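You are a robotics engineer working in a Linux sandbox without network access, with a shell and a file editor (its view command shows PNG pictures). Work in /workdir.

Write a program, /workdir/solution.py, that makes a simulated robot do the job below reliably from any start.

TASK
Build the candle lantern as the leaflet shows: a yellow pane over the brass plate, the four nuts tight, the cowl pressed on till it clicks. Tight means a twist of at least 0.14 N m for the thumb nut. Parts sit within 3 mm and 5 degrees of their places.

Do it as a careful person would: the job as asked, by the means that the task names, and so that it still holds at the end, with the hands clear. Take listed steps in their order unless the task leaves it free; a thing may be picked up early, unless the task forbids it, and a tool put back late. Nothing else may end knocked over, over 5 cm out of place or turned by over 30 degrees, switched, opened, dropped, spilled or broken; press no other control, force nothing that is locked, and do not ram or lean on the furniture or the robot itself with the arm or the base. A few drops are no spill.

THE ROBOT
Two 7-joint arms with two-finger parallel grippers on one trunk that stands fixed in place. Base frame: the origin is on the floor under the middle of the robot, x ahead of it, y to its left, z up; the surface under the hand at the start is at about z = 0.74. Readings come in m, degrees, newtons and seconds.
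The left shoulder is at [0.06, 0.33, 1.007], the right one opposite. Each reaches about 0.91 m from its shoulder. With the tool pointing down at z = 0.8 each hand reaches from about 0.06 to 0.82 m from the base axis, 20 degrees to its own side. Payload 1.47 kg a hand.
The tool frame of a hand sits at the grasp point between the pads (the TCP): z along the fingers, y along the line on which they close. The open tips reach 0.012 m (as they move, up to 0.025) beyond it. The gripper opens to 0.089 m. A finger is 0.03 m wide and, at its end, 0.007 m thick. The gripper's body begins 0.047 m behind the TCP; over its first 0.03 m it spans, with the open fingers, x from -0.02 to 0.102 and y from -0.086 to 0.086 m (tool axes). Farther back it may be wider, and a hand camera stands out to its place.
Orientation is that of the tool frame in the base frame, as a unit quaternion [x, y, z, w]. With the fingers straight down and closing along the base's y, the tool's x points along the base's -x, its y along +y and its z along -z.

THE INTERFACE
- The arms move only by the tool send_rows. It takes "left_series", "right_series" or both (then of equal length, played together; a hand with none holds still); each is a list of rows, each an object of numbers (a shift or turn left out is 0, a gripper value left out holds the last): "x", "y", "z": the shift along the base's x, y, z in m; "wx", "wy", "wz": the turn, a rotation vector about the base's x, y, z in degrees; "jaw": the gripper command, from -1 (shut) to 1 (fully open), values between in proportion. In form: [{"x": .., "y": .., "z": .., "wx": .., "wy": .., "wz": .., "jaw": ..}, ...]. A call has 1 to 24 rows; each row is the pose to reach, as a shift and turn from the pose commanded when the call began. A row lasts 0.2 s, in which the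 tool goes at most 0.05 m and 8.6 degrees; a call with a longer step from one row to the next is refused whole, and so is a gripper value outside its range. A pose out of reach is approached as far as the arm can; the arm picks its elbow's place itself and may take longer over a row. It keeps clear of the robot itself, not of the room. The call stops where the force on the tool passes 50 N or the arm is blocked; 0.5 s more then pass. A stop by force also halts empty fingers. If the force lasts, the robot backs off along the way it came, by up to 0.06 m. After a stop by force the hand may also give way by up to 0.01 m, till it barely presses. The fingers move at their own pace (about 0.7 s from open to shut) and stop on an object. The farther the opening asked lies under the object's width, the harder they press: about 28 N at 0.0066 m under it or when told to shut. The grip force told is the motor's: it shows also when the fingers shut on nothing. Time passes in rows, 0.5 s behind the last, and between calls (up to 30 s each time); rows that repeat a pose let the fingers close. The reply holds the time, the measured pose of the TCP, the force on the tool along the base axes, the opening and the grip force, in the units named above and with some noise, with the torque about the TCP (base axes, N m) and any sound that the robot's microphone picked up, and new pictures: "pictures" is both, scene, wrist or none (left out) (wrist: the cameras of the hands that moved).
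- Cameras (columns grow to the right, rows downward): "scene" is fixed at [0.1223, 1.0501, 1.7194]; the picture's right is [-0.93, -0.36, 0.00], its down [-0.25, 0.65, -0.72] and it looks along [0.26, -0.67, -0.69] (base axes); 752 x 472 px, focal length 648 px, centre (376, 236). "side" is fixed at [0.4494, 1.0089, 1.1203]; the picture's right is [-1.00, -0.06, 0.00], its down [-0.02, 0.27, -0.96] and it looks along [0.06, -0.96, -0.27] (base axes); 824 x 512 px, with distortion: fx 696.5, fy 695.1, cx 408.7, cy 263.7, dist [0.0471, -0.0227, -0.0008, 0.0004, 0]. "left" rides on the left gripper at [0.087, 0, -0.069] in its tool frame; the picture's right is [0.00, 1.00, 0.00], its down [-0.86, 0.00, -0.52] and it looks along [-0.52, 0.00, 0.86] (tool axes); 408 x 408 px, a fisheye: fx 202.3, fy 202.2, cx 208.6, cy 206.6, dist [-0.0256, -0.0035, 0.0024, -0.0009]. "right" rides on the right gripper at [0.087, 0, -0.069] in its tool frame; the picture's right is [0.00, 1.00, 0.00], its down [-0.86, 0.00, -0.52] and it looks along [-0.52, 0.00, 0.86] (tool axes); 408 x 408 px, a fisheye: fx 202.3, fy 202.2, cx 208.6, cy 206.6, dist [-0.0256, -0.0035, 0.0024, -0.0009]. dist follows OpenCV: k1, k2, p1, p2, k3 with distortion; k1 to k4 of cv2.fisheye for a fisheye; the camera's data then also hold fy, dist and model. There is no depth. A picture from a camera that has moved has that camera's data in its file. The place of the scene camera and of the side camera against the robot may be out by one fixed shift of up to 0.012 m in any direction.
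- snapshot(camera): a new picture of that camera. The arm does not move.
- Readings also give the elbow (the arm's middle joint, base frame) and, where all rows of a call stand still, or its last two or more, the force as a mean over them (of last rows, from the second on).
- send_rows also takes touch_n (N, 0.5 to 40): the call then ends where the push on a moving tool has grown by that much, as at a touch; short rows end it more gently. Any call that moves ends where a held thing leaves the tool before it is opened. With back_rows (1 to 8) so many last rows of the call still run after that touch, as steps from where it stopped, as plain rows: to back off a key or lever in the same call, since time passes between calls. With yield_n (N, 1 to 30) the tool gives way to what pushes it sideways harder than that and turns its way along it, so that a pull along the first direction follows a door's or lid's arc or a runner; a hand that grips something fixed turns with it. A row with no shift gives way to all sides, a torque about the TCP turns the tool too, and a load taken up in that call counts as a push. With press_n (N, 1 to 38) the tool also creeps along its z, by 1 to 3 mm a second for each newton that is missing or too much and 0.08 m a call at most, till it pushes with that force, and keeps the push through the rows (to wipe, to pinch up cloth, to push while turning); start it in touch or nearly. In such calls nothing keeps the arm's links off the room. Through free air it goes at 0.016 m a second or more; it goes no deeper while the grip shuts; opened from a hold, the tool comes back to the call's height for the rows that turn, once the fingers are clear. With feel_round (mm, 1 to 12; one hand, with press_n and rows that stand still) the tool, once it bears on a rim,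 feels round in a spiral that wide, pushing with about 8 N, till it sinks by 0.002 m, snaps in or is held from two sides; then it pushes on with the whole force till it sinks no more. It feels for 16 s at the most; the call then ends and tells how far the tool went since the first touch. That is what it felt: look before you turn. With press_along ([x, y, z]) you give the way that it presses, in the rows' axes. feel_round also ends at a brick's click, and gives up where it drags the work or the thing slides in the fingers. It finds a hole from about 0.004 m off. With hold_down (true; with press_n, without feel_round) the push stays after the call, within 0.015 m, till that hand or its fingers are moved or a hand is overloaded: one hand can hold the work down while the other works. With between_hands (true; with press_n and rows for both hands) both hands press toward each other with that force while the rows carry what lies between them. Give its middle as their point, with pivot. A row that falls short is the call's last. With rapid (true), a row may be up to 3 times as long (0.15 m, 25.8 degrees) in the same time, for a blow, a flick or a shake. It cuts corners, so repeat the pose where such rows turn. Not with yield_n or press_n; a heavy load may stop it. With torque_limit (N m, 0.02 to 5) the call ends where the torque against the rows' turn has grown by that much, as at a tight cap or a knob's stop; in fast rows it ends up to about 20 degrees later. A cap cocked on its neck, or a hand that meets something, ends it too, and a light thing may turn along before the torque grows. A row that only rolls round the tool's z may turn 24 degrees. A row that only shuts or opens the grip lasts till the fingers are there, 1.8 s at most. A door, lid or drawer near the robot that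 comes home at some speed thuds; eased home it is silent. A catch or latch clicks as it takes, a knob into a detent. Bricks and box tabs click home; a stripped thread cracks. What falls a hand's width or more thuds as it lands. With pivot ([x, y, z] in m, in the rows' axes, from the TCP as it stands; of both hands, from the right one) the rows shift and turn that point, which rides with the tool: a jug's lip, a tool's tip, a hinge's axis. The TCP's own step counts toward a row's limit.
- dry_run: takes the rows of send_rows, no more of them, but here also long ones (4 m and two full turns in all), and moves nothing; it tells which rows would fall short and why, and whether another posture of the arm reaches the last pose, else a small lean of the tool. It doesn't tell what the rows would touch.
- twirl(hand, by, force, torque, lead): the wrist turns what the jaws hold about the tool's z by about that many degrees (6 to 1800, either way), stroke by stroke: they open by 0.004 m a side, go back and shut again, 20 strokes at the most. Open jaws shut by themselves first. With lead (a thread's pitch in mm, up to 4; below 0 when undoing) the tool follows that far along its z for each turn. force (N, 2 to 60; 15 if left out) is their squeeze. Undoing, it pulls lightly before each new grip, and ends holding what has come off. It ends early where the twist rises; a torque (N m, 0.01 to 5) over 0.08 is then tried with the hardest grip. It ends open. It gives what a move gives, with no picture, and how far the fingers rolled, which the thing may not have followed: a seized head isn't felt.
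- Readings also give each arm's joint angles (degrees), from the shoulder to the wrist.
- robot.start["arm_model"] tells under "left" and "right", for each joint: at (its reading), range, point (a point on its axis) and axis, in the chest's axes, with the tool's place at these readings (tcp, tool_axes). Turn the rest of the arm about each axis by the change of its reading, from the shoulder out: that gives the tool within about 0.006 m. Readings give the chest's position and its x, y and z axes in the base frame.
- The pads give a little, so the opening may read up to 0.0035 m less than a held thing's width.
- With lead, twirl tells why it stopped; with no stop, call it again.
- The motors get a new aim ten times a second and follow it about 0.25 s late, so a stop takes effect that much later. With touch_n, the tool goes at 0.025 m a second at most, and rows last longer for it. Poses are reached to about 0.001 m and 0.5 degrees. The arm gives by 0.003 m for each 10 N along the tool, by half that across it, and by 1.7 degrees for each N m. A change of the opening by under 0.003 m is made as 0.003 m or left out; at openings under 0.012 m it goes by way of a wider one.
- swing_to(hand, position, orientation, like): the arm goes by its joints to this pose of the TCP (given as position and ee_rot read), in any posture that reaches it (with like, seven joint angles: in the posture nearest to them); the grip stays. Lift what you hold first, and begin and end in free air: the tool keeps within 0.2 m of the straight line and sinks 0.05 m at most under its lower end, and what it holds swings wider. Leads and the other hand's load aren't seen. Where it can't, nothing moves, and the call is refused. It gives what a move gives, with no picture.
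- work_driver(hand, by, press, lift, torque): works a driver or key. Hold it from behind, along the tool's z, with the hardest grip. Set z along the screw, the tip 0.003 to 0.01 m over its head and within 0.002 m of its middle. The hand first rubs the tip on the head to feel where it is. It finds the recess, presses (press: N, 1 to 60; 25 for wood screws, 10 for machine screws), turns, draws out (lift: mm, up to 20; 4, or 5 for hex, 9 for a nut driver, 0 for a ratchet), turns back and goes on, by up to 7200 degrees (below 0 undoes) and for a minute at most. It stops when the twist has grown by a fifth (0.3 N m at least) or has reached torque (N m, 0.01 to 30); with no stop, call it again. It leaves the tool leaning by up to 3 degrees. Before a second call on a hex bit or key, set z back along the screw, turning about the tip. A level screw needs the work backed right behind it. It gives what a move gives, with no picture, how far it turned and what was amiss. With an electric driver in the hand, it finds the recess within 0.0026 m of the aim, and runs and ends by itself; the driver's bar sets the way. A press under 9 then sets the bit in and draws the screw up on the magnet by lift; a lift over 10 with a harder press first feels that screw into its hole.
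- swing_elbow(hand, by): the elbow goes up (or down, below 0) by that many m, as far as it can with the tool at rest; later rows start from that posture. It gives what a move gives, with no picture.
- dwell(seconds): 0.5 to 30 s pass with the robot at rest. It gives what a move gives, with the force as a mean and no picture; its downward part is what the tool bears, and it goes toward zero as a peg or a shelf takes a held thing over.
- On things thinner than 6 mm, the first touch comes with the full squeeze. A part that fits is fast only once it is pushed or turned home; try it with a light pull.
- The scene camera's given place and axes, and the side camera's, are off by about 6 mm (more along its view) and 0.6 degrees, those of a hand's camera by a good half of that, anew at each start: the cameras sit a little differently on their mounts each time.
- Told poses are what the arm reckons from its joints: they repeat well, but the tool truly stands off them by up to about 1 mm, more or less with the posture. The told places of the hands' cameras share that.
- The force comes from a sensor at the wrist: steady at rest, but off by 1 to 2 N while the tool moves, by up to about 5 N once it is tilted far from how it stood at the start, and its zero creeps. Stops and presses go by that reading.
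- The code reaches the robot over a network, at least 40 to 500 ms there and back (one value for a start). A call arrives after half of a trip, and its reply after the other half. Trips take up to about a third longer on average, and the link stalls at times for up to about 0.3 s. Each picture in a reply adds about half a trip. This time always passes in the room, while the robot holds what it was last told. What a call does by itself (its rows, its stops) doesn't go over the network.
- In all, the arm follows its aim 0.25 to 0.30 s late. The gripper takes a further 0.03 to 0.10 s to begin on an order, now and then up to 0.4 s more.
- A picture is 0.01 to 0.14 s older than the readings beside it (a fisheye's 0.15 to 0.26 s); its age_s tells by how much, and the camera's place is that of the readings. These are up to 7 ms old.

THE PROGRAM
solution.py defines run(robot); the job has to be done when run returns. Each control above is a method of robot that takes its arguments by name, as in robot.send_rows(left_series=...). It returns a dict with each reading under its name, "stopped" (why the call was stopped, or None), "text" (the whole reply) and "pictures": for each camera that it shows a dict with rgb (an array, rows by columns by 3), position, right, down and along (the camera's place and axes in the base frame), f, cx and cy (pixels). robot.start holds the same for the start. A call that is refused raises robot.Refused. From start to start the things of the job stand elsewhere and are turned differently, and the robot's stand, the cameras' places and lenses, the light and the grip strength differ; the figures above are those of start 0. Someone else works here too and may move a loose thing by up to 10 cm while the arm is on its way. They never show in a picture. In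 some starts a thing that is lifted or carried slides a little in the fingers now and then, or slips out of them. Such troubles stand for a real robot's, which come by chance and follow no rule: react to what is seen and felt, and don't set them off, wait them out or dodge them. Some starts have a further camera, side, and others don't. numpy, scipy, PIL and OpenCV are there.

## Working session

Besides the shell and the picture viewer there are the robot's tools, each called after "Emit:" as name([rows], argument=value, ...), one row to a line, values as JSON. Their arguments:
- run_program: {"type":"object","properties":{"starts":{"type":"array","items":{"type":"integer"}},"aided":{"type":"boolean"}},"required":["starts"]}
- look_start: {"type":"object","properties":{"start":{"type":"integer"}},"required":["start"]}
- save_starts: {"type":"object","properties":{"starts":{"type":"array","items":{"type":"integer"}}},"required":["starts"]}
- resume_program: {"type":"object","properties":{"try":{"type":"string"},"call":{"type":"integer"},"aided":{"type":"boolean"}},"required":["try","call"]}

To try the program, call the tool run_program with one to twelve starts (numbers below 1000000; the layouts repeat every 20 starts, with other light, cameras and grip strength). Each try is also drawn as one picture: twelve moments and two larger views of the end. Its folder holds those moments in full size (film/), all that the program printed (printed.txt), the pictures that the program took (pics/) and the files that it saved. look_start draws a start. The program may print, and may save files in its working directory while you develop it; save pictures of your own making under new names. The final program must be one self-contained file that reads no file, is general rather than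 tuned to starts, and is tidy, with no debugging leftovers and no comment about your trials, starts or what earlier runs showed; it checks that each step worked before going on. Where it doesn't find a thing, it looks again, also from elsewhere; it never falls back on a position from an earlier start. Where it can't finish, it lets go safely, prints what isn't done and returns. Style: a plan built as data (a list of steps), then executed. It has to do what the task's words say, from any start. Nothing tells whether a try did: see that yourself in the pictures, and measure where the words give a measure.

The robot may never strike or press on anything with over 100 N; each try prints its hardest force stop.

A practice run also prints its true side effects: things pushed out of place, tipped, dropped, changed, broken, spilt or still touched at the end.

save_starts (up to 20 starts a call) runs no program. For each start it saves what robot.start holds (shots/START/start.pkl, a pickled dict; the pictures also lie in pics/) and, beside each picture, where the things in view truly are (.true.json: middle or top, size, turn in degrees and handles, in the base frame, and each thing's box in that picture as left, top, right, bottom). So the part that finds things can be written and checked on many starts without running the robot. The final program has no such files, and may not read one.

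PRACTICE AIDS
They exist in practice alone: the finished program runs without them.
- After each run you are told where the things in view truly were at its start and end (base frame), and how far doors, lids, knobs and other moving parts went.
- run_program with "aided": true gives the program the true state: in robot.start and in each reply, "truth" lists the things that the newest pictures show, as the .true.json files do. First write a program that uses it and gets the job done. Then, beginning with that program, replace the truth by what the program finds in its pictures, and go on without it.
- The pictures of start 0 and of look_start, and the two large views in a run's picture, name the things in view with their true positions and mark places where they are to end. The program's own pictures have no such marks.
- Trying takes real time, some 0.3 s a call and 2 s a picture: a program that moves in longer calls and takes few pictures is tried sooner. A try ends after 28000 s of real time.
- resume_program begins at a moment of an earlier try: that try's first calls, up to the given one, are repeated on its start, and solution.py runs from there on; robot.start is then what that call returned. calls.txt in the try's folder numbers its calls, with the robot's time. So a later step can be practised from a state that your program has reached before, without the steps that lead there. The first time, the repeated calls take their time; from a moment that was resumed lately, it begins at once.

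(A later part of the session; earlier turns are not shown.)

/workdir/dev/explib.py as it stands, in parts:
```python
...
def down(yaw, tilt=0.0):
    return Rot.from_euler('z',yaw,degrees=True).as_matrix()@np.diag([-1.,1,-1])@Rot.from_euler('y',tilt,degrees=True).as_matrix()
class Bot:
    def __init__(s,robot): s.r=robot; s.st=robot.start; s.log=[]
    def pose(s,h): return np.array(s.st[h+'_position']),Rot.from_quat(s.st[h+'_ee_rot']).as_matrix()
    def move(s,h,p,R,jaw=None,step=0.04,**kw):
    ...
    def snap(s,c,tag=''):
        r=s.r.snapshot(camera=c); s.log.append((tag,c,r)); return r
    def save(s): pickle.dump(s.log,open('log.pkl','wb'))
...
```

View /workdir/dev/a.png

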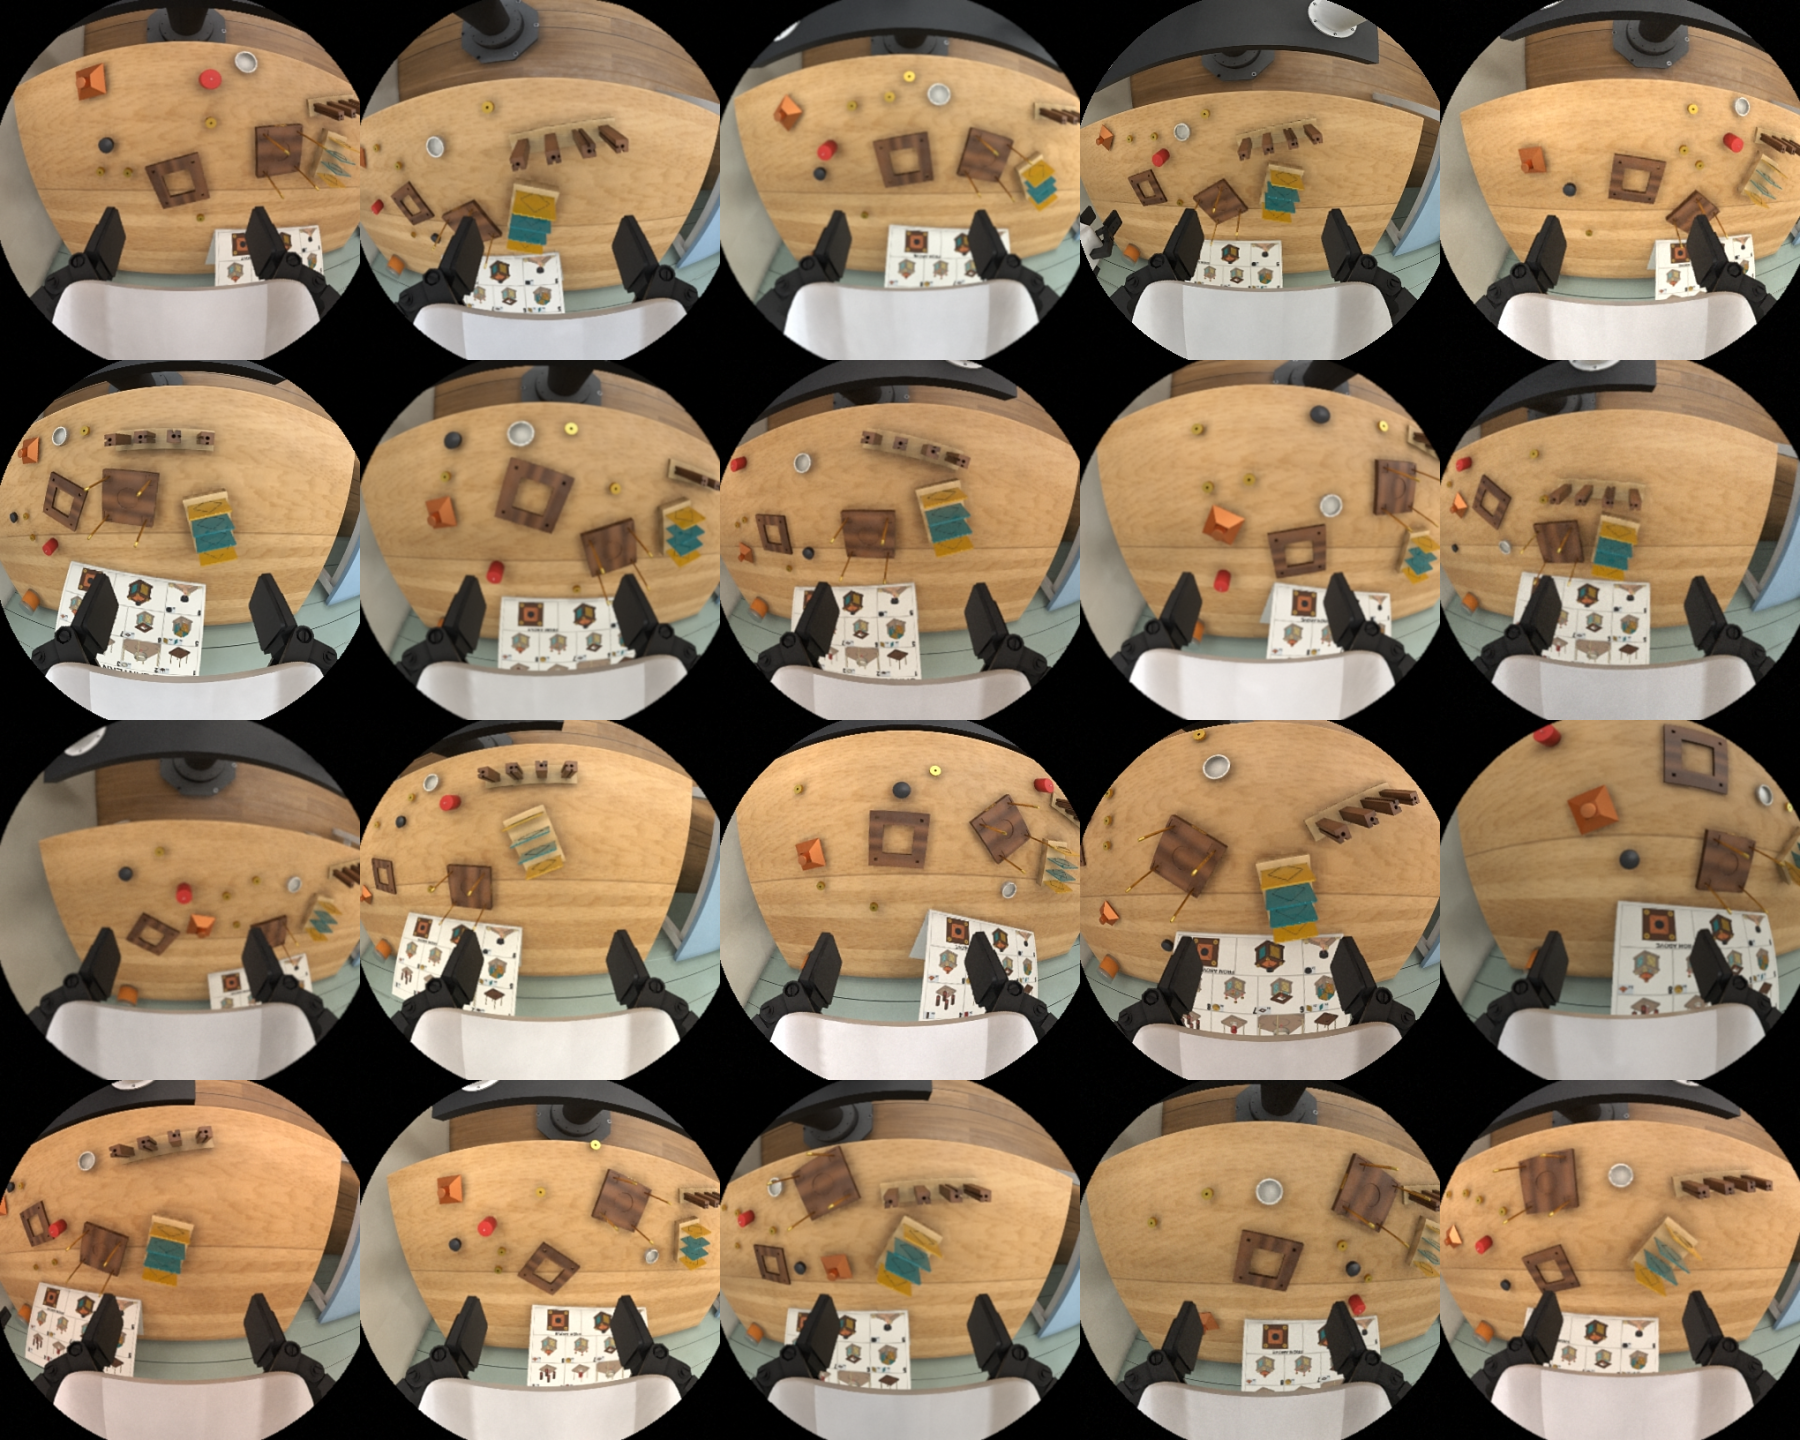

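```bash
mkdir -p /workdir/src; cd /workdir; cat > src/a_geometry.py <<'E'
import itertools
import math
from dataclasses import dataclass, field

import cv2
import numpy as np
from scipy import ndimage
from scipy.spatial.transform import Rotation

# ---------------------------------------------------------------------------
# Poses: 4 x 4 matrices, lengths in metres, angles in degrees
# ---------------------------------------------------------------------------

MM = 0.001
UP = np.array([0.0, 0.0, 1.0])
FLIP = np.diag([-1.0, 1.0, -1.0, 1.0])


def pose(x=0.0, y=0.0, z=0.0, yaw=0.0):
    c, s = math.cos(math.radians(yaw)), math.sin(math.radians(yaw))
    return np.array([[c, -s, 0, x], [s, c, 0, y], [0, 0, 1, z], [0, 0, 0, 1.0]])


def downward(x, y, z, yaw):
    """A tool pose with the fingers straight down; at yaw 0 the camera is on the robot's side."""
    return pose(x, y, z, yaw) @ FLIP


def compose(rotation, position):
    matrix = np.eye(4)
    matrix[:3, :3], matrix[:3, 3] = rotation, position
    return matrix


def turn(vector):
    """The pose that only turns, by a rotation vector in degrees."""
    return compose(Rotation.from_rotvec(vector, degrees=True).as_matrix(), 0.0)


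def inverse(matrix):
    return compose(matrix[:3, :3].T, -matrix[:3, :3].T @ matrix[:3, 3])


def apply(matrix, points):
    return np.asarray(points) @ matrix[:3, :3].T + matrix[:3, 3]


def shifted(matrix, x=0.0, y=0.0, z=0.0):
    return pose(x, y, z) @ matrix


def at_height(matrix, z):
    return shifted(matrix, z=z - matrix[2, 3])


def yaw_of(matrix):
    return math.degrees(math.atan2(-matrix[0, 1], matrix[1, 1]))


def tilt_of(matrix):
    return math.degrees(math.acos(min(1.0, max(-1.0, matrix[2, 2]))))


def wrap(angle, period=360.0):
    return (angle + period / 2) % period - period / 2


def difference(goal, start):
    """Shift and rotation vector (degrees), in base axes, that lead from start to goal."""
    rotation = Rotation.from_matrix(goal[:3, :3] @ start[:3, :3].T)
    return goal[:3, 3] - start[:3, 3], rotation.as_rotvec(degrees=True)


def nudged(matrix, step):
    """The pose after a step (shift, rotation vector in radians) along its own axes."""
    return matrix @ compose(Rotation.from_rotvec(step[3:]).as_matrix(), step[:3])


def offset_from(reference, matrix):
    """The inverse of nudged."""
    local = inverse(reference) @ matrix
    return np.r_[local[:3, 3], Rotation.from_matrix(local[:3, :3]).as_rotvec()]


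def unit(vectors):
    return vectors / np.maximum(np.linalg.norm(vectors, axis=-1, keepdims=True), 1e-12)


def apart(a, b):
    """The distance between two poses, seen from above."""
    return float(np.linalg.norm(a[:2, 3] - b[:2, 3]))

E
cat > src/b_shapes.py <<'E'

# ---------------------------------------------------------------------------
# Shapes: convex solids (for hiding and clearance) and the edges that a camera sees
# ---------------------------------------------------------------------------

TABLE, WOOD, BRASS, TIN, WAX, COPPER, BLACK, YELLOW, TEAL, HOLE, PALE, ROBOT = range(12)


def rectangle(half_x, half_y, x=0.0, y=0.0):
    return np.array([[x + half_x, y + half_y], [x - half_x, y + half_y],
                     [x - half_x, y - half_y], [x + half_x, y - half_y]])


def polygon(radius, x=0.0, y=0.0, sides=20):
    angles = np.arange(sides) * 2 * np.pi / sides
    return np.c_[x + radius * np.cos(angles), y + radius * np.sin(angles)]


class Shape:
    """A rigid thing in its own frame, whose origin is the middle of its foot."""

    def __init__(self):
        self.solids, self.lines, self.rings, self.drums = [], [], [], []

    def solid(self, material, low, z0, z1, high=None, smooth=False):
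        """A convex solid between the outline low at z0 and the outline high at z1."""
        a = np.c_[low, np.full(len(low), z0)]
        b = np.c_[low if high is None else high, np.full(len(low), z1)]
        sides = unit(np.cross(np.roll(a, -1, 0) - a, b - a))
        normals = np.vstack([UP, -UP, sides])
        offsets = np.r_[z1, -z0, (sides * a).sum(1)]
        faces = np.round((normals + 1) * 2) @ [1, 5, 25]
        if smooth:
            faces[2:] = 125
        corners = np.vstack([a, b])
        middle = corners.mean(0)
        radius = np.linalg.norm(corners - middle, axis=1).max()
        self.solids.append((material, normals, offsets, faces, middle, radius, corners))
        return self

    def outline(self, points, z):
        loop = np.c_[points, np.full(len(points), z)]
        self.lines += list(zip(loop, np.roll(loop, -1, 0)))
        return self

    def cage(self, low, z0, z1, high=None):
        high = low if high is None else high
        self.lines += [(np.r_[a, z0], np.r_[b, z1]) for a, b in zip(low, high)]
        return self.outline(low, z0).outline(high, z1)

    def block(self, material, low, z0, z1, high=None):
        return self.solid(material, low, z0, z1, high).cage(low, z0, z1, high)

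    def ring(self, radius, z, x=0.0, y=0.0):
        self.rings.append((x, y, z, radius))
        return self

    def drum(self, material, radius, z0, z1, x=0.0, y=0.0, rims=True):
        self.solid(material, polygon(radius, x, y, 24 if radius > 5 * MM else 10), z0, z1, smooth=True)
        self.drums.append((x, y, z0, z1, radius))
        return self.ring(radius, z0, x, y).ring(radius, z1, x, y) if rims else self

    def corners(self):
        return np.vstack([solid[6] for solid in self.solids])

    def edge_points(self, eye, step):
        """Points along all edges, and their directions, for a camera at eye."""
        lines = list(self.lines)
        for x, y, z0, z1, radius in self.drums:
            distance = math.hypot(eye[0] - x, eye[1] - y)
            if distance > 1.2 * radius:
                for sign in (1, -1):
                    angle = math.atan2(eye[1] - y, eye[0] - x) + sign * math.acos(radius / distance)
                    foot = [x + radius * math.cos(angle), y + radius * math.sin(angle)]
                    lines.append((np.r_[foot, z0], np.r_[foot, z1]))
        points, directions = [], []
        for a, b in lines:
            count = max(1, round(math.dist(a, b) / step))
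            points.append(a + np.outer((np.arange(count) + 0.5) / count, b - a))
            directions.append(np.tile(unit(b - a), (count, 1)))
        for x, y, z, radius in self.rings:
            count = max(12, round(2 * math.pi * radius / step))
            spokes = np.c_[polygon(1.0, sides=count), np.zeros(count)]
            points.append([x, y, z] + radius * spokes)
            directions.append(np.cross(UP, spokes))
        return np.vstack(points), np.vstack(directions)


def cast(scene, eye, rays):
    """Distance, material and face of what each ray meets first; scene lists (shape, pose)."""
    depth = np.full(len(rays), np.inf)
    material = np.full(len(rays), TABLE)
    face = np.zeros(len(rays))
    for shape, place in scene:
        origin, local = apply(inverse(place), eye), rays @ place[:3, :3]
        for kind, normals, offsets, faces, middle, radius, _ in shape.solids:
            to_middle = middle - origin
            along = local @ to_middle
            near = np.flatnonzero((to_middle @ to_middle - along ** 2 < radius ** 2) & (along > -radius))
            if not len(near):
                continue
            slope = local[near] @ normals.T
            slope[np.abs(slope) < 1e-9] = 1e-9
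            reach = (offsets - normals @ origin) / slope
            entries = np.where(slope < 0, reach, -np.inf)
            entry = entries.max(1)
            hit = (entry < np.where(slope > 0, reach, np.inf).min(1)) & (entry > 0) & (entry < depth[near])
            index = near[hit]
            depth[index], material[index], face[index] = entry[hit], kind, faces[entries[hit].argmax(1)]
    return depth, material, face

E
cat > src/d_vision.py <<'E'

# ---------------------------------------------------------------------------
# Pictures of the hand cameras, and fitting shapes to their edges
# ---------------------------------------------------------------------------

COLOURS = np.array([[200, 160, 105], [100, 68, 50], [165, 125, 30], [205, 200, 190], [185, 45, 40],
                    [190, 100, 55], [50, 52, 55], [200, 150, 22], [45, 115, 120], [35, 22, 12],
                    [185, 160, 110], [40, 38, 36]], float)
FIELD_OF_VIEW = 63.0


class Unknown:
    """A pose to be estimated, with what is known about it beforehand."""

    def __init__(self, value, shift, angle):
        self.value = value.copy()
        self.expect(shift, angle)

    def expect(self, shift, angle):
        """Take the present value as the prior, with these spreads (m, degrees) on its own axes."""
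        spread = np.r_[np.broadcast_to(shift, 3), np.radians(np.broadcast_to(angle, 3))]
        self.prior, self.weight = self.value.copy(), np.diag(spread ** -2.0)


class Body(Unknown):
    """A shape that rests in the base frame or, if held, in the tool frame."""

    def __init__(self, shape, value, shift, angle, held=False):
        super().__init__(value, shift, angle)
        self.shape, self.held = shape, held
        self.support, self.count = 0.0, 0

    def place(self, view):
        return view.tool @ view.slack.value @ self.value if self.held else self.value


class View:
    """One picture of a hand camera, with the tool's pose and the camera's mount on it."""

    def __init__(self, picture, tool, mount, gap):
        self.rgb = np.asarray(picture["rgb"], np.float32)
        self.tool, self.mount, self.gap = tool, mount, gap
        self.slack = Unknown(np.eye(4), 0.4 * MM, 0.08)
        self.focal = np.array([picture["f"], picture.get("fy", picture["f"])])
        self.centre = np.array([picture["cx"], picture["cy"]])
        self.angles = np.linspace(0, 1.6, 3201)
        self.radii = self.angles * (1 + sum(k * self.angles ** (2 * i + 2) for i, k in enumerate(picture["dist"])))

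    @property
    def camera(self):
        return self.tool @ self.slack.value @ self.mount.value

    @property
    def eye(self):
        return self.camera[:3, 3]

    def project(self, points):
        local = apply(inverse(self.camera), points)
        sideways = np.maximum(np.hypot(local[..., 0], local[..., 1]), 1e-9)
        radius = np.interp(np.arctan2(sideways, local[..., 2]), self.angles, self.radii)
        return self.centre + self.focal * local[..., :2] * (radius / sideways)[..., None]

    def rays(self, pixels):
        flat = (pixels - self.centre) / self.focal
        radius = np.maximum(np.linalg.norm(flat, axis=-1, keepdims=True), 1e-9)
        angle = np.interp(radius, self.radii, self.angles)
        return np.concatenate([flat / radius * np.sin(angle), np.cos(angle)], -1) @ self.camera[:3, :3].T

    def inside(self, pixels, margin=5):
        size = np.array(self.rgb.shape[1::-1])
        limit = np.interp(math.radians(FIELD_OF_VIEW), self.angles, self.radii)
        return (np.all((pixels > margin) & (pixels < size - 1 - margin), -1)
                & (np.linalg.norm((pixels - self.centre) / self.focal, axis=-1) < limit))

    def colours(self, pixels, image=None, order=cv2.INTER_CUBIC):
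        """The picture's values at pixels, an array of rows by columns by 2."""
        image = self.rgb if image is None else image
        return cv2.remap(image, np.ascontiguousarray(pixels, np.float32), None, order)

    def gripper(self):
        return gripper_shape(self.gap), self.tool @ self.slack.value


class Edges:
    """The edge points of one body that one view shows, with the step in colour expected there."""

    def __init__(self, view, body, scene):
        self.view, self.body = view, body
        place, eye = body.place(view), view.eye
        step = 2.0 * math.dist(eye, apply(place, body.shape.corners().mean(0))) / view.focal[0]
        self.points, self.directions = body.shape.edge_points(apply(inverse(place), eye), step)
        world, pixels, normals = self.locate()
        distance = np.linalg.norm(world - eye, axis=1)
        seen = view.inside(pixels) & (cast(scene, eye, (world - eye) / distance[:, None])[0] > distance - 1.2 * MM)
        probes = pixels[seen, None] + np.array([-2.2, -0.5, 0.5, 2.2])[:, None] * normals[seen, None]
        _, material, face = cast(scene, eye, view.rays(probes.reshape(-1, 2)))
        material, face = material.reshape(-1, 4), (face + 200 * material).reshape(-1, 4)
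        plain = (material[:, 0] == material[:, 1]) & (material[:, 2] == material[:, 3])
        border = material[:, 1] != material[:, 2]
        crease = (face[:, 0] == face[:, 1]) & (face[:, 2] == face[:, 3]) & (face[:, 1] != face[:, 2])
        keep = plain & (border | crease) & (material != ROBOT).all(1)
        self.points, self.directions = self.points[seen][keep], self.directions[seen][keep]
        self.border = border[keep]
        self.change = unit(COLOURS[material[keep, 2]] - COLOURS[material[keep, 1]])

    def locate(self):
        place = self.body.place(self.view)
        world = apply(place, self.points)
        pixels = self.view.project(world)
        along = unit(self.view.project(world + 1e-4 * self.directions @ place[:3, :3].T) - pixels)
        return world, pixels, np.c_[-along[:, 1], along[:, 0]]

    def strengths(self, pixels, normals, offsets):
        """How much the picture looks like the expected edge at these offsets (px) across it."""
        line = pixels[:, None] + offsets[:, None] * normals[:, None]
        rise = self.view.colours(line + 0.6 * normals[:, None]) - self.view.colours(line - 0.6 * normals[:, None])
        size = np.linalg.norm(rise, axis=2)
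        agreeing = np.einsum("nkc,nc->nk", rise, self.change)
        return np.where(self.border[:, None], np.maximum(0.7 * agreeing + 0.3 * size, 0.0), size)

    def measure(self, reach):
        """Look up to reach pixels across each edge point for the edge in the picture."""
        _, pixels, self.normals = self.locate()
        offsets = np.arange(-reach - 0.5, reach + 0.51, 0.5)
        strength = self.strengths(pixels, self.normals, offsets)
        inner = strength[:, 1:-1]
        peaks = (inner >= strength[:, :-2]) & (inner > strength[:, 2:])
        rating = peaks * inner * np.exp(-0.5 * (offsets[1:-1] / reach) ** 2)
        best, rows = rating.argmax(1) + 1, np.arange(len(pixels))
        before, peak, after = (strength[rows, best + i] for i in (-1, 0, 1))
        fine = np.clip(0.5 * (after - before) / np.maximum(2 * peak - before - after, 1e-6), -0.5, 0.5)
        self.found = pixels + (offsets[best] + 0.5 * fine)[:, None] * self.normals
        clarity = np.clip((peak - 5.0) / 25.0, 0.0, 1.0) * (rating.max(1) > 0)
        self.trust = clarity * np.where(self.border, 1.0, 0.3)

    def linearise(self):
        """The misfits (px), and how they change with a step of the body, the tool and the mount."""
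        view = self.view
        world = apply(self.body.place(view), self.points)
        pixels = view.project(world)
        misfit = ((self.found - pixels) * self.normals).sum(1)
        slope = np.stack([((view.project(world + 1e-5 * axis) - pixels) * self.normals).sum(1) * 1e5
                          for axis in np.eye(3)], 1)

        def through(frame):
            local = slope @ frame[:3, :3]
            return np.c_[local, np.cross(apply(inverse(frame), world), local)]

        terms = [(self.body, through(self.body.place(view))), (view.mount, -through(view.camera))]
        if not self.body.held:
            terms.append((view.slack, -through(view.tool @ view.slack.value)))
        return misfit, terms


def edges_of(view, bodies, others=()):
    scene = [(body.shape, body.place(view)) for body in bodies] + list(others) + [view.gripper()]
    return [edges for edges in (Edges(view, body, scene) for body in bodies) if len(edges.points)]


def fit(sights, extra=(), others=(), reaches=(4.0, 2.5, 1.5, 1.0)):
    """Move the bodies of sights, a list of (view, bodies), and the extra unknowns to fit the pictures.

    Returns the covariance of each unknown. Each body is told which share of its edges was found.
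    """
    bodies = list(dict.fromkeys(body for _, seen in sights for body in seen))
    unknowns = bodies + list(extra)
    slot = {unknown: slice(6 * i, 6 * i + 6) for i, unknown in enumerate(unknowns)}
    for reach in reaches:
        groups = [edges for view, seen in sights for edges in edges_of(view, seen, others)]
        for edges in groups:
            edges.measure(reach)
        for scale in (0.7 * reach, 0.45 * reach, 0.35 * reach):
            matrix, pull = np.zeros((6 * len(unknowns),) * 2), np.zeros(6 * len(unknowns))
            for unknown, where in slot.items():
                matrix[where, where] = unknown.weight
                pull[where] = -unknown.weight @ offset_from(unknown.prior, unknown.value)
            for edges in groups:
                misfit, terms = edges.linearise()
                weight = edges.trust / (1 + (misfit / scale) ** 2) / 0.7 ** 2
                terms = [(slot[unknown], jacobian) for unknown, jacobian in terms if unknown in slot]
                for where, jacobian in terms:
                    pull[where] += jacobian.T @ (weight * misfit)
                    for where_too, jacobian_too in terms:
                        matrix[where, where_too] += jacobian.T @ (weight[:, None] * jacobian_too)
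            step = np.linalg.solve(matrix, pull)
            for unknown, where in slot.items():
                unknown.value = nudged(unknown.value, step[where])
    for body in bodies:
        found = [((np.abs(edges.linearise()[0]) < 0.8) & (edges.trust > 0.15))[edges.border]
                 for edges in groups if edges.body is body]
        found = np.concatenate(found + [np.zeros(0)])
        body.count, body.support = len(found), float(found.sum() / max(len(found), 1))
    covariance = np.linalg.inv(matrix)
    return {unknown: covariance[where, where] for unknown, where in slot.items()}

E
cat > dev/parts0.py <<'E'
G=dict(bh=62,bt=16,rod=47,rr=2.5,rt=123,ph=10,pl=90,gw=2.25,gd=4,bore=3.5,fw=30,ft=10,fh=3.5,fo=62,
       nr=11,nh=14,ns=3,nb=2.5,hh=35,h0=4,h1=7,h2=30,hn=12,hr=11,ht=50,cr=17,ch=16,c0=6,cs=14,dr=23,di=20,dh=16,df=2,wr=19,wh=45,
       pw=39.5,pt=1.5,pz=86)
def m(k): return G[k]*MM
SIGNS=[(1,1),(-1,1),(-1,-1),(1,-1)]
def base_shape():
    s=Shape().block(WOOD,rectangle(m('bh'),m('bh')),0,m('bt'))
    for a,b in SIGNS: s.drum(BRASS,m('rr'),m('bt'),m('rt'),a*m('rod'),b*m('rod'))
    return s
def post_shape():
    h,w,d=m('ph'),m('gw'),m('ph')-m('gd'); L=m('pl')
    s=Shape()
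    for x0,x1,y0,y1 in [(-h,d,-h,d),(d,h,-h,-w),(d,h,w,h),(-h,-w,d,h),(w,d,d,h)]:
        s.solid(WOOD,rectangle((x1-x0)/2,(y1-y0)/2,(x0+x1)/2,(y0+y1)/2),0,L)
    s.cage(np.array([(h,h),(w,h),(w,d),(-w,d),(-w,h),(-h,h),(-h,-h),(h,-h),(h,-w),(d,-w),(d,w),(h,w)]),0,L)
    return s.solid(HOLE,polygon(m('bore')),L-1e-4,L+1e-5).ring(m('bore'),L)
def frame_shape():
    o,w,t=m('fo'),m('fw'),m('ft'); s=Shape()
    for k in (1,-1):
        s.solid(WOOD,rectangle((o-w)/2,o,k*(o+w)/2,0),0,t).solid(WOOD,rectangle(w,(o-w)/2,0,k*(o+w)/2),0,t)
    s.cage(rectangle(o,o),0,t).cage(rectangle(w,w),0,t)
    for a,b in SIGNS:
        r=rectangle(m('fh'),m('fh'),a*m('rod'),b*m('rod')); s.solid(HOLE,r,t-1e-4,t+1e-5).outline(r,t)
    return s
def nut_shape():
    return Shape().drum(BRASS,m('nr'),m('ns'),m('nh')).solid(HOLE,polygon(m('nb')),m('nh')-1e-4,m('nh')+1e-5).ring(m('nb'),m('nh'))
def hood_shape():
    return Shape().block(COPPER,rectangle(m('hh'),m('hh')),m('h1'),m('h2'),rectangle(m('hn'),m('hn'))).drum(COPPER,m('hr'),m('h2'),m('ht'))
def cowl_shape():
    return Shape().drum(BLACK,m('cr'),m('c0'),m('ch')).drum(BLACK,m('cs'),0,m('c0'))
def dish_shape():
    return Shape().drum(TIN,m('dr'),0,m('dh'))
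def candle_shape():
    return Shape().drum(WAX,m('wr'),0,m('wh'))
def pane_shape(c=YELLOW):
    return Shape().block(c,rectangle(m('pw'),m('pt')),0,m('pz'))
def tip_reach(gap): return float(np.interp(gap,[0,0.022,0.036,0.049,0.067,0.078,0.089],[0.0247,0.0253,0.0246,0.023,0.0194,0.0163,0.0125]))
def gripper_shape(gap):
    s=Shape(); tip=tip_reach(gap)
    s.solid(ROBOT,rectangle(0.04,0.055),-0.16,-0.044,rectangle(0.025,0.055))
    for k in (1,-1):
        s.solid(ROBOT,rectangle(0.0165,0.0045,0,k*(gap/2+0.0035)),tip-0.05,tip+0.0005)
        s.solid(ROBOT,rectangle(0.017,0.007,0,k*(gap/2+0.007)),tip-0.05,tip-0.009)
        s.solid(ROBOT,rectangle(0.02,0.028,0,k*(gap/2+0.026)),tip-0.08,tip-0.036,rectangle(0.02,0.012,0,k*(gap/2+0.010)))
    return s
E
cat > dev/eng.py <<'E'
import pickle,json,glob,sys,time
for f in ['src/a_geometry.py','src/b_shapes.py','dev/parts0.py','src/d_vision.py']: exec(open('/workdir/'+f).read())
np.set_printoptions(suppress=True,precision=2,linewidth=200)
NOM=compose(np.c_[[0,1,0],[-0.8559,0,-0.5171],[-0.5171,0,0.8559]],[0.0867,0,-0.069])
def mkview(p,mount,gap=0.0888):
    C=compose(Rotation.from_matrix(np.c_[p['right'],p['down'],p['along']]).as_matrix(),p['position'])
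    return View(p,C@inverse(NOM),mount,gap)
def draw(view,bodies,others=(),k=3,crop=True,size=None):
    im=cv2.resize(view.rgb[:,:,::-1],None,fx=k,fy=k,interpolation=cv2.INTER_CUBIC).clip(0,255).astype(np.uint8); allp=[]
    for e in edges_of(view,bodies,others):
        px=e.locate()[1]; allp.append(px)
        for p,b in zip(px,e.border):
            q=np.round((p+0.5)*k-0.5).astype(int); cv2.circle(im,(int(q[0]),int(q[1])),0 if k<5 else 1,(0,255,0) if b else (255,255,0),-1)
    if crop and allp:
        a=np.vstack(allp); c=(a.min(0)+a.max(0))/2; r=(a.max(0)-a.min(0)).max()/2+8
        x0,y0=np.maximum((c-r)*k,0).astype(int); im=im[y0:y0+int(2*r*k),x0:x0+int(2*r*k)]
    return cv2.resize(im,(size,size),interpolation=cv2.INTER_CUBIC) if size else im
def sheet(ims,cols,name='a'):
    h=max(i.shape[0] for i in ims); w=max(i.shape[1] for i in ims); rows=-(-len(ims)//cols)
    S=np.zeros((rows*h,cols*w,3),np.uint8)
    for n,i in enumerate(ims): S[n//cols*h:n//cols*h+i.shape[0],n%cols*w:n%cols*w+i.shape[1]]=i
    cv2.imwrite(f'/workdir/dev/{name}.png',S)
E
cat dev/explib.py > solution.py; cat >> solution.py <<'E'
def run(robot):
    b=Bot(robot)
    def go(h,p,yaw):
        cur=b.yaw[h]; n=max(1,math.ceil(abs(yaw-cur)/120)); p0=b.pose(h)[0]
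        for i in range(1,n+1): b.move(h,p0+(np.array(p)-p0)*i/n,down(cur+(yaw-cur)*i/n))
        b.yaw[h]=yaw
    b.yaw=dict(left=0,right=0)
    def around(h,tag,c,z,yaws,offs=(0,)):
        go(h,[c[0],c[1],max(z,0.93)],yaws[0])
        for yaw in yaws:
            for off in offs:
                go(h,[c[0]+off*math.cos(math.radians(yaw)),c[1]+off*math.sin(math.radians(yaw)),z],yaw); b.snap(h,tag)
        go(h,b.pose(h)[0]*[1,1,0]+[0,0,max(z,0.93)],yaws[-1])
    go('right',[0.35,-0.35,1.0],-20)
    around('left','base',(0.506,0.211),0.90,(-10,-100,-190,-280),(0,0.05))
    around('left','post',(0.36,0.37),0.875,(-290,-200,-110,-20),(0,0.07))
    around('left','pane',(0.505,0.385),0.87,(-4,-94,-184,-274),(0,0.06))
    go('left',[0.35,0.5,1.0],-90)
    around('right','base',(0.49,0.15),0.90,(-10,-100,-190,-280))
    around('right','dish',(0.318,0.106),0.79,(-300,-210,-120))
    around('right','candle',(0.363,0.032),0.82,(-30,-120,-210))
    around('right','nut',(0.451,0.039),0.772,(-270,-180,-135))
    around('right','frame',(0.596,-0.027),0.81,(-30,-120,-210),(0,0.05))
    around('right','cowl',(0.495,-0.176),0.78,(-210,-120,-30),(0,0.05))
    around('right','hood',(0.346,-0.211),0.81,(-30,-120,-210),(0,0.05))
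    # low side views
    for tag,c,yaw in (('hood',(0.346,-0.211),-270),('cowl',(0.495,-0.176),-270),('nut',(0.56,-0.218),-270)):
        go('right',[c[0],c[1]-0.05,0.93],yaw)
        R=down(yaw,-42)
        b.move('right',[c[0],c[1]-0.05,0.90],R)
        b.move('right',[c[0],c[1]-0.02,0.825],R); b.snap('right',tag+'side')
        b.move('right',[c[0],c[1]-0.05,0.93],R)
    b.save()
E
```

```text
(no output)
```

Emit:
run_program(starts=[0])

```text
start 0: the program ran to its end; ended at 186 s after 148 calls; force stops 0; side effects: none; picture: runs/005_start0/film.png
truly, at the start (base frame, m): lantern base middle [0.506, 0.211, 0.802], turned -80.0 degrees; candle dish middle [0.318, 0.106, 0.748], turned 151.0 degrees; stub candle middle [0.363, 0.032, 0.762], turned 137.0 degrees; grooved post middle [0.336, 0.442, 0.795], turned -72.0 degrees; yellow pane middle [0.452, 0.389, 0.791], turned -94.0 degrees; grooved post middle [0.352, 0.395, 0.795], turned 108.0 degrees; teal pane middle [0.487, 0.387, 0.791], turned -94.0 degrees; grooved post middle [0.367, 0.347, 0.795], turned 18.0 degrees; yellow pane middle [0.557, 0.382, 0.791], turned -94.0 degrees; grooved post middle [0.383, 0.3, 0.795], turned -72.0 degrees; teal pane middle [0.522, 0.384, 0.791], turned -94.0 degrees; top frame middle [0.596, -0.027, 0.745], turned -164.0 degrees; copper hood middle [0.346, -0.211, 0.765], turned 93.0 degrees; thumb nut middle [0.564, -0.146, 0.747], turned 83.0 degrees; thumb nut middle [0.56, -0.218, 0.747], turned -64.0 degrees; thumb nut middle [0.451, 0.039, 0.747], turned -175.0 degrees
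truly, at the end (base frame, m): lantern base middle [0.506, 0.211, 0.802], turned -80.0 degrees; candle dish middle [0.318, 0.106, 0.748], turned 151.0 degrees; stub candle middle [0.363, 0.032, 0.762], turned 137.0 degrees; grooved post middle [0.336, 0.442, 0.795], turned -72.0 degrees; yellow pane middle [0.452, 0.389, 0.791], turned -94.0 degrees; grooved post middle [0.352, 0.395, 0.795], turned 108.0 degrees; teal pane middle [0.487, 0.387, 0.791], turned -94.0 degrees; grooved post middle [0.367, 0.347, 0.795], turned 18.0 degrees; yellow pane middle [0.557, 0.382, 0.791], turned -94.0 degrees; grooved post middle [0.383, 0.3, 0.795], turned -72.0 degrees; teal pane middle [0.522, 0.384, 0.791], turned -94.0 degrees; top frame middle [0.596, -0.027, 0.745], turned -164.0 degrees; copper hood middle [0.346, -0.211, 0.765], turned 93.0 degrees; thumb nut middle [0.564, -0.146, 0.747], turned 83.0 degrees; thumb nut middle [0.56, -0.218, 0.747], turned -64.0 degrees; thumb nut middle [0.451, 0.039, 0.747], turned -175.0 degrees
 0.11 -0.38] None [22.9, -13.0, -0.3, 160.5, 0.0, 32.7, -127.0] 153.6
right to [ 0.3893 -0.236   0.81  ] err mm [ 0.7 -0.7 -0.3] deg [0.03 0.11 0.2 ] None [20.1, -6.7, -4.5, 154.2, -0.8, 32.5, -133.9] 154.8
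right to [ 0.346 -0.211  0.81 ] err mm [-0.1  0.9 -0.2] deg [-0.26 -0.02 -0.41] None [13.8, -13.2, 9.8, 160.6, 3.5, 32.5, -39.2] 158.3
right to [ 0.321  -0.2543  0.81  ] err mm [-0.8 -0.6  0.2] deg [0.2  0.11 0.26] None [11.9, -21.7, 4.8, 167.9, 3.6, 33.9, -47.0] 159.5
right to [ 0.346 -0.211  0.81 ] err mm [ 0.3  0.6 -0.1] deg [-0.08  0.14 -0.13] None [-0.8, -14.0, 25.4, 160.1, 10.9, 33.2, 44.9] 162.8
right to [ 0.3027 -0.186   0.81  ] err mm [ 0.2 -0.2  0.1] deg [-0.08  0.14  0.09] None [6.0, -20.9, 28.3, 165.3, 17.2, 34.8, 48.3] 164.2
right to [ 0.3029 -0.1862  0.93  ] err mm [0.1 0.4 0.5] deg [ 0.21 -0.53  0.09] None [6.1, -39.7, 22.6, 155.0, 16.0, 62.9, 46.5] 165.6
right to [ 0.346 -0.261  0.93 ] err mm [ 0.4 -0.6 -0.4] deg [ 0.24  0.08 -0.32] None [-15.0, -36.9, 26.1, 152.7, 17.5, 62.5, 88.4] 167.9
right to [ 0.346 -0.261  0.9  ] err mm [0.1 0.4 0.1] deg [ 0.02 -0.19  0.27] None [-11.2, -22.8, -3.2, 156.7, 43.8, 66.0, 50.0] 169.8
right to [ 0.346 -0.231  0.825] err mm [-0.9  0.1 -0.1] deg [0.1  0.15 0.06] None [-5.6, -10.3, 0.1, 160.1, 57.2, 52.5, 39.3] 171.0
right to [ 0.346 -0.261  0.93 ] err mm [-0.3 -0.5 -0.6] deg [-0.08 -0.06 -0.28] None [-11.5, -27.0, -3.7, 154.9, 41.5, 70.3, 54.6] 172.5
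right to [ 0.495 -0.226  0.93 ] err mm [1.2 0.3 0.7] deg [0.08 0.08 0.16] None [-9.8, -1.8, 23.0, 125.0, 0.9, 56.6, 102.6] 174.4
right to [ 0.495 -0.226  0.9  ] err mm [-0.2 -0.5  0.3] deg [-0.34 -0.19  0.27] None [-17.0, 4.2, 12.8, 129.9, 48.4, 60.6, 55.2] 176.2
right to [ 0.495 -0.196  0.825] err mm [-0.5  0.4 -0.4] deg [ 0.28  0.24 -0.17] None [-13.7, 14.2, 15.3, 131.7, 55.1, 49.5, 48.5] 177.5
right to [ 0.495 -0.226  0.93 ] err mm [-0.1 -0.7  0.6] deg [ 0.02 -0.13  0.12] None [-16.7, 1.0, 11.8, 128.5, 47.4, 64.4, 58.2] 179.1
right to [ 0.56  -0.268  0.93 ] err mm [ 1.2  0.8 -0.8] deg [-0.16 -0.   -0.08] None [-6.7, 9.0, 14.6, 112.7, -2.8, 58.7, 99.3] 181.0
right to [ 0.56  -0.268  0.9  ] err mm [-1.   0.4  0.3] deg [ 0.1  -0.15 -0.06] None [-25.8, 16.4, 18.1, 114.9, 41.7, 63.4, 58.0] 182.8
right to [ 0.56  -0.238  0.825] err mm [-0.2 -0.6 -0.1] deg [0.2  0.2  0.16] None [-22.4, 24.7, 19.3, 117.3, 44.6, 53.0, 53.5] 184.1
right to [ 0.56  -0.268  0.93 ] err mm [ 0.  -0.4 -0.4] deg [-0.13 -0.02 -0.18] None [-25.2, 13.8, 17.0, 113.2, 41.2, 67.0, 60.5] 185.6
```

```bash
cd /workdir; cat > dev/t1.py <<'E'
exec(open('dev/eng.py').read())
L=pickle.load(open('runs/005_start0/log.pkl','rb'))
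mounts={h:Unknown(NOM,3*MM,0.4) for h in ('left','right')}
V={}
for tag,c,r in L: V.setdefault((tag,c),[]).append(mkview(r['pictures'][c],mounts[c]))
if __name__=='__main__':
    for h in ('left','right'):
        vs=V['base',h]
        base=Body(base_shape(),pose(0.506,0.211,0.74,-80),[5*MM,5*MM,0.7*MM],[.1,.1,3])
        t=time.time()
        cov=fit([(v,[base]) for v in vs],[mounts[h]]+[v.slack for v in vs],reaches=(8,5,3,2,1.2,1))
        print(h,time.time()-t,base.value[:3,3]*1000,yaw_of(base.value),base.support,base.count)
        o=offset_from(NOM,mounts[h].value); print(o[:3]*1000,np.degrees(o[3:]),np.sqrt(np.diag(cov[mounts[h]]))*[1e3,1e3,1e3,57,57,57])
        for v in vs: o=offset_from(np.eye(4),v.slack.value); print('  ',o[:3]*1000,np.degrees(o[3:]))
        if h=='left': ims=[draw(vs[1],[base],k=4,size=760),draw(vs[2],[base],k=4,size=760)]
    c=[cv2.resize(V[t,'right'][0].rgb[130:270,140:280,::-1][::-1].astype(np.uint8),(506,506),interpolation=cv2.INTER_CUBIC) for t in ('hoodside','cowlside','nutside')]
    cv2.imwrite('dev/a.png',np.vstack([np.hstack(ims)[:,:1518],np.hstack(c)]))
E
python3 dev/t1.py
```

```text
left 0.38480472564697266 [506.84 210.77 740.13] -79.34881343111716 0.6708546610826741 6447
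[-1.77 -2.34  0.84] [-0.99  0.06 -0.07] [0.32 0.4  0.6  0.04 0.14 0.22]
   [ 0.13  1.1  -0.24] [-0.07 -0.11 -0.11]
   [-0.61 -0.76 -0.19] [0.04 0.09 0.09]
   [ 0.13 -0.49  0.06] [-0.   -0.1  -0.08]
   [-0.12 -0.13 -0.11] [ 0.07  0.05 -0.03]
   [ 0.35 -0.4  -0.  ] [ 0.02 -0.1  -0.07]
   [-0.09  0.52  0.61] [-0.03  0.11  0.04]
   [ 0.4  -0.09  0.08] [-0.03 -0.12 -0.01]
   [-0.16  0.22 -0.19] [-0.    0.13  0.17]
right 0.18355536460876465 [505.72 209.57 739.69] -79.3928936516069 0.6304039688164422 2822
[-0.66  1.87 -5.72] [-0.78  0.19  0.12] [0.64 0.48 0.62 0.07 0.21 0.33]
   [ 0.04 -0.09 -0.92] [-0.16 -0.06  0.  ]
   [-0.03  0.23  0.15] [ 0.05  0.03 -0.03]
   [-0.09 -0.25  0.44] [ 0.07 -0.01  0.05]
   [0.11 0.1  0.23] [ 0.03  0.01 -0.03]
```

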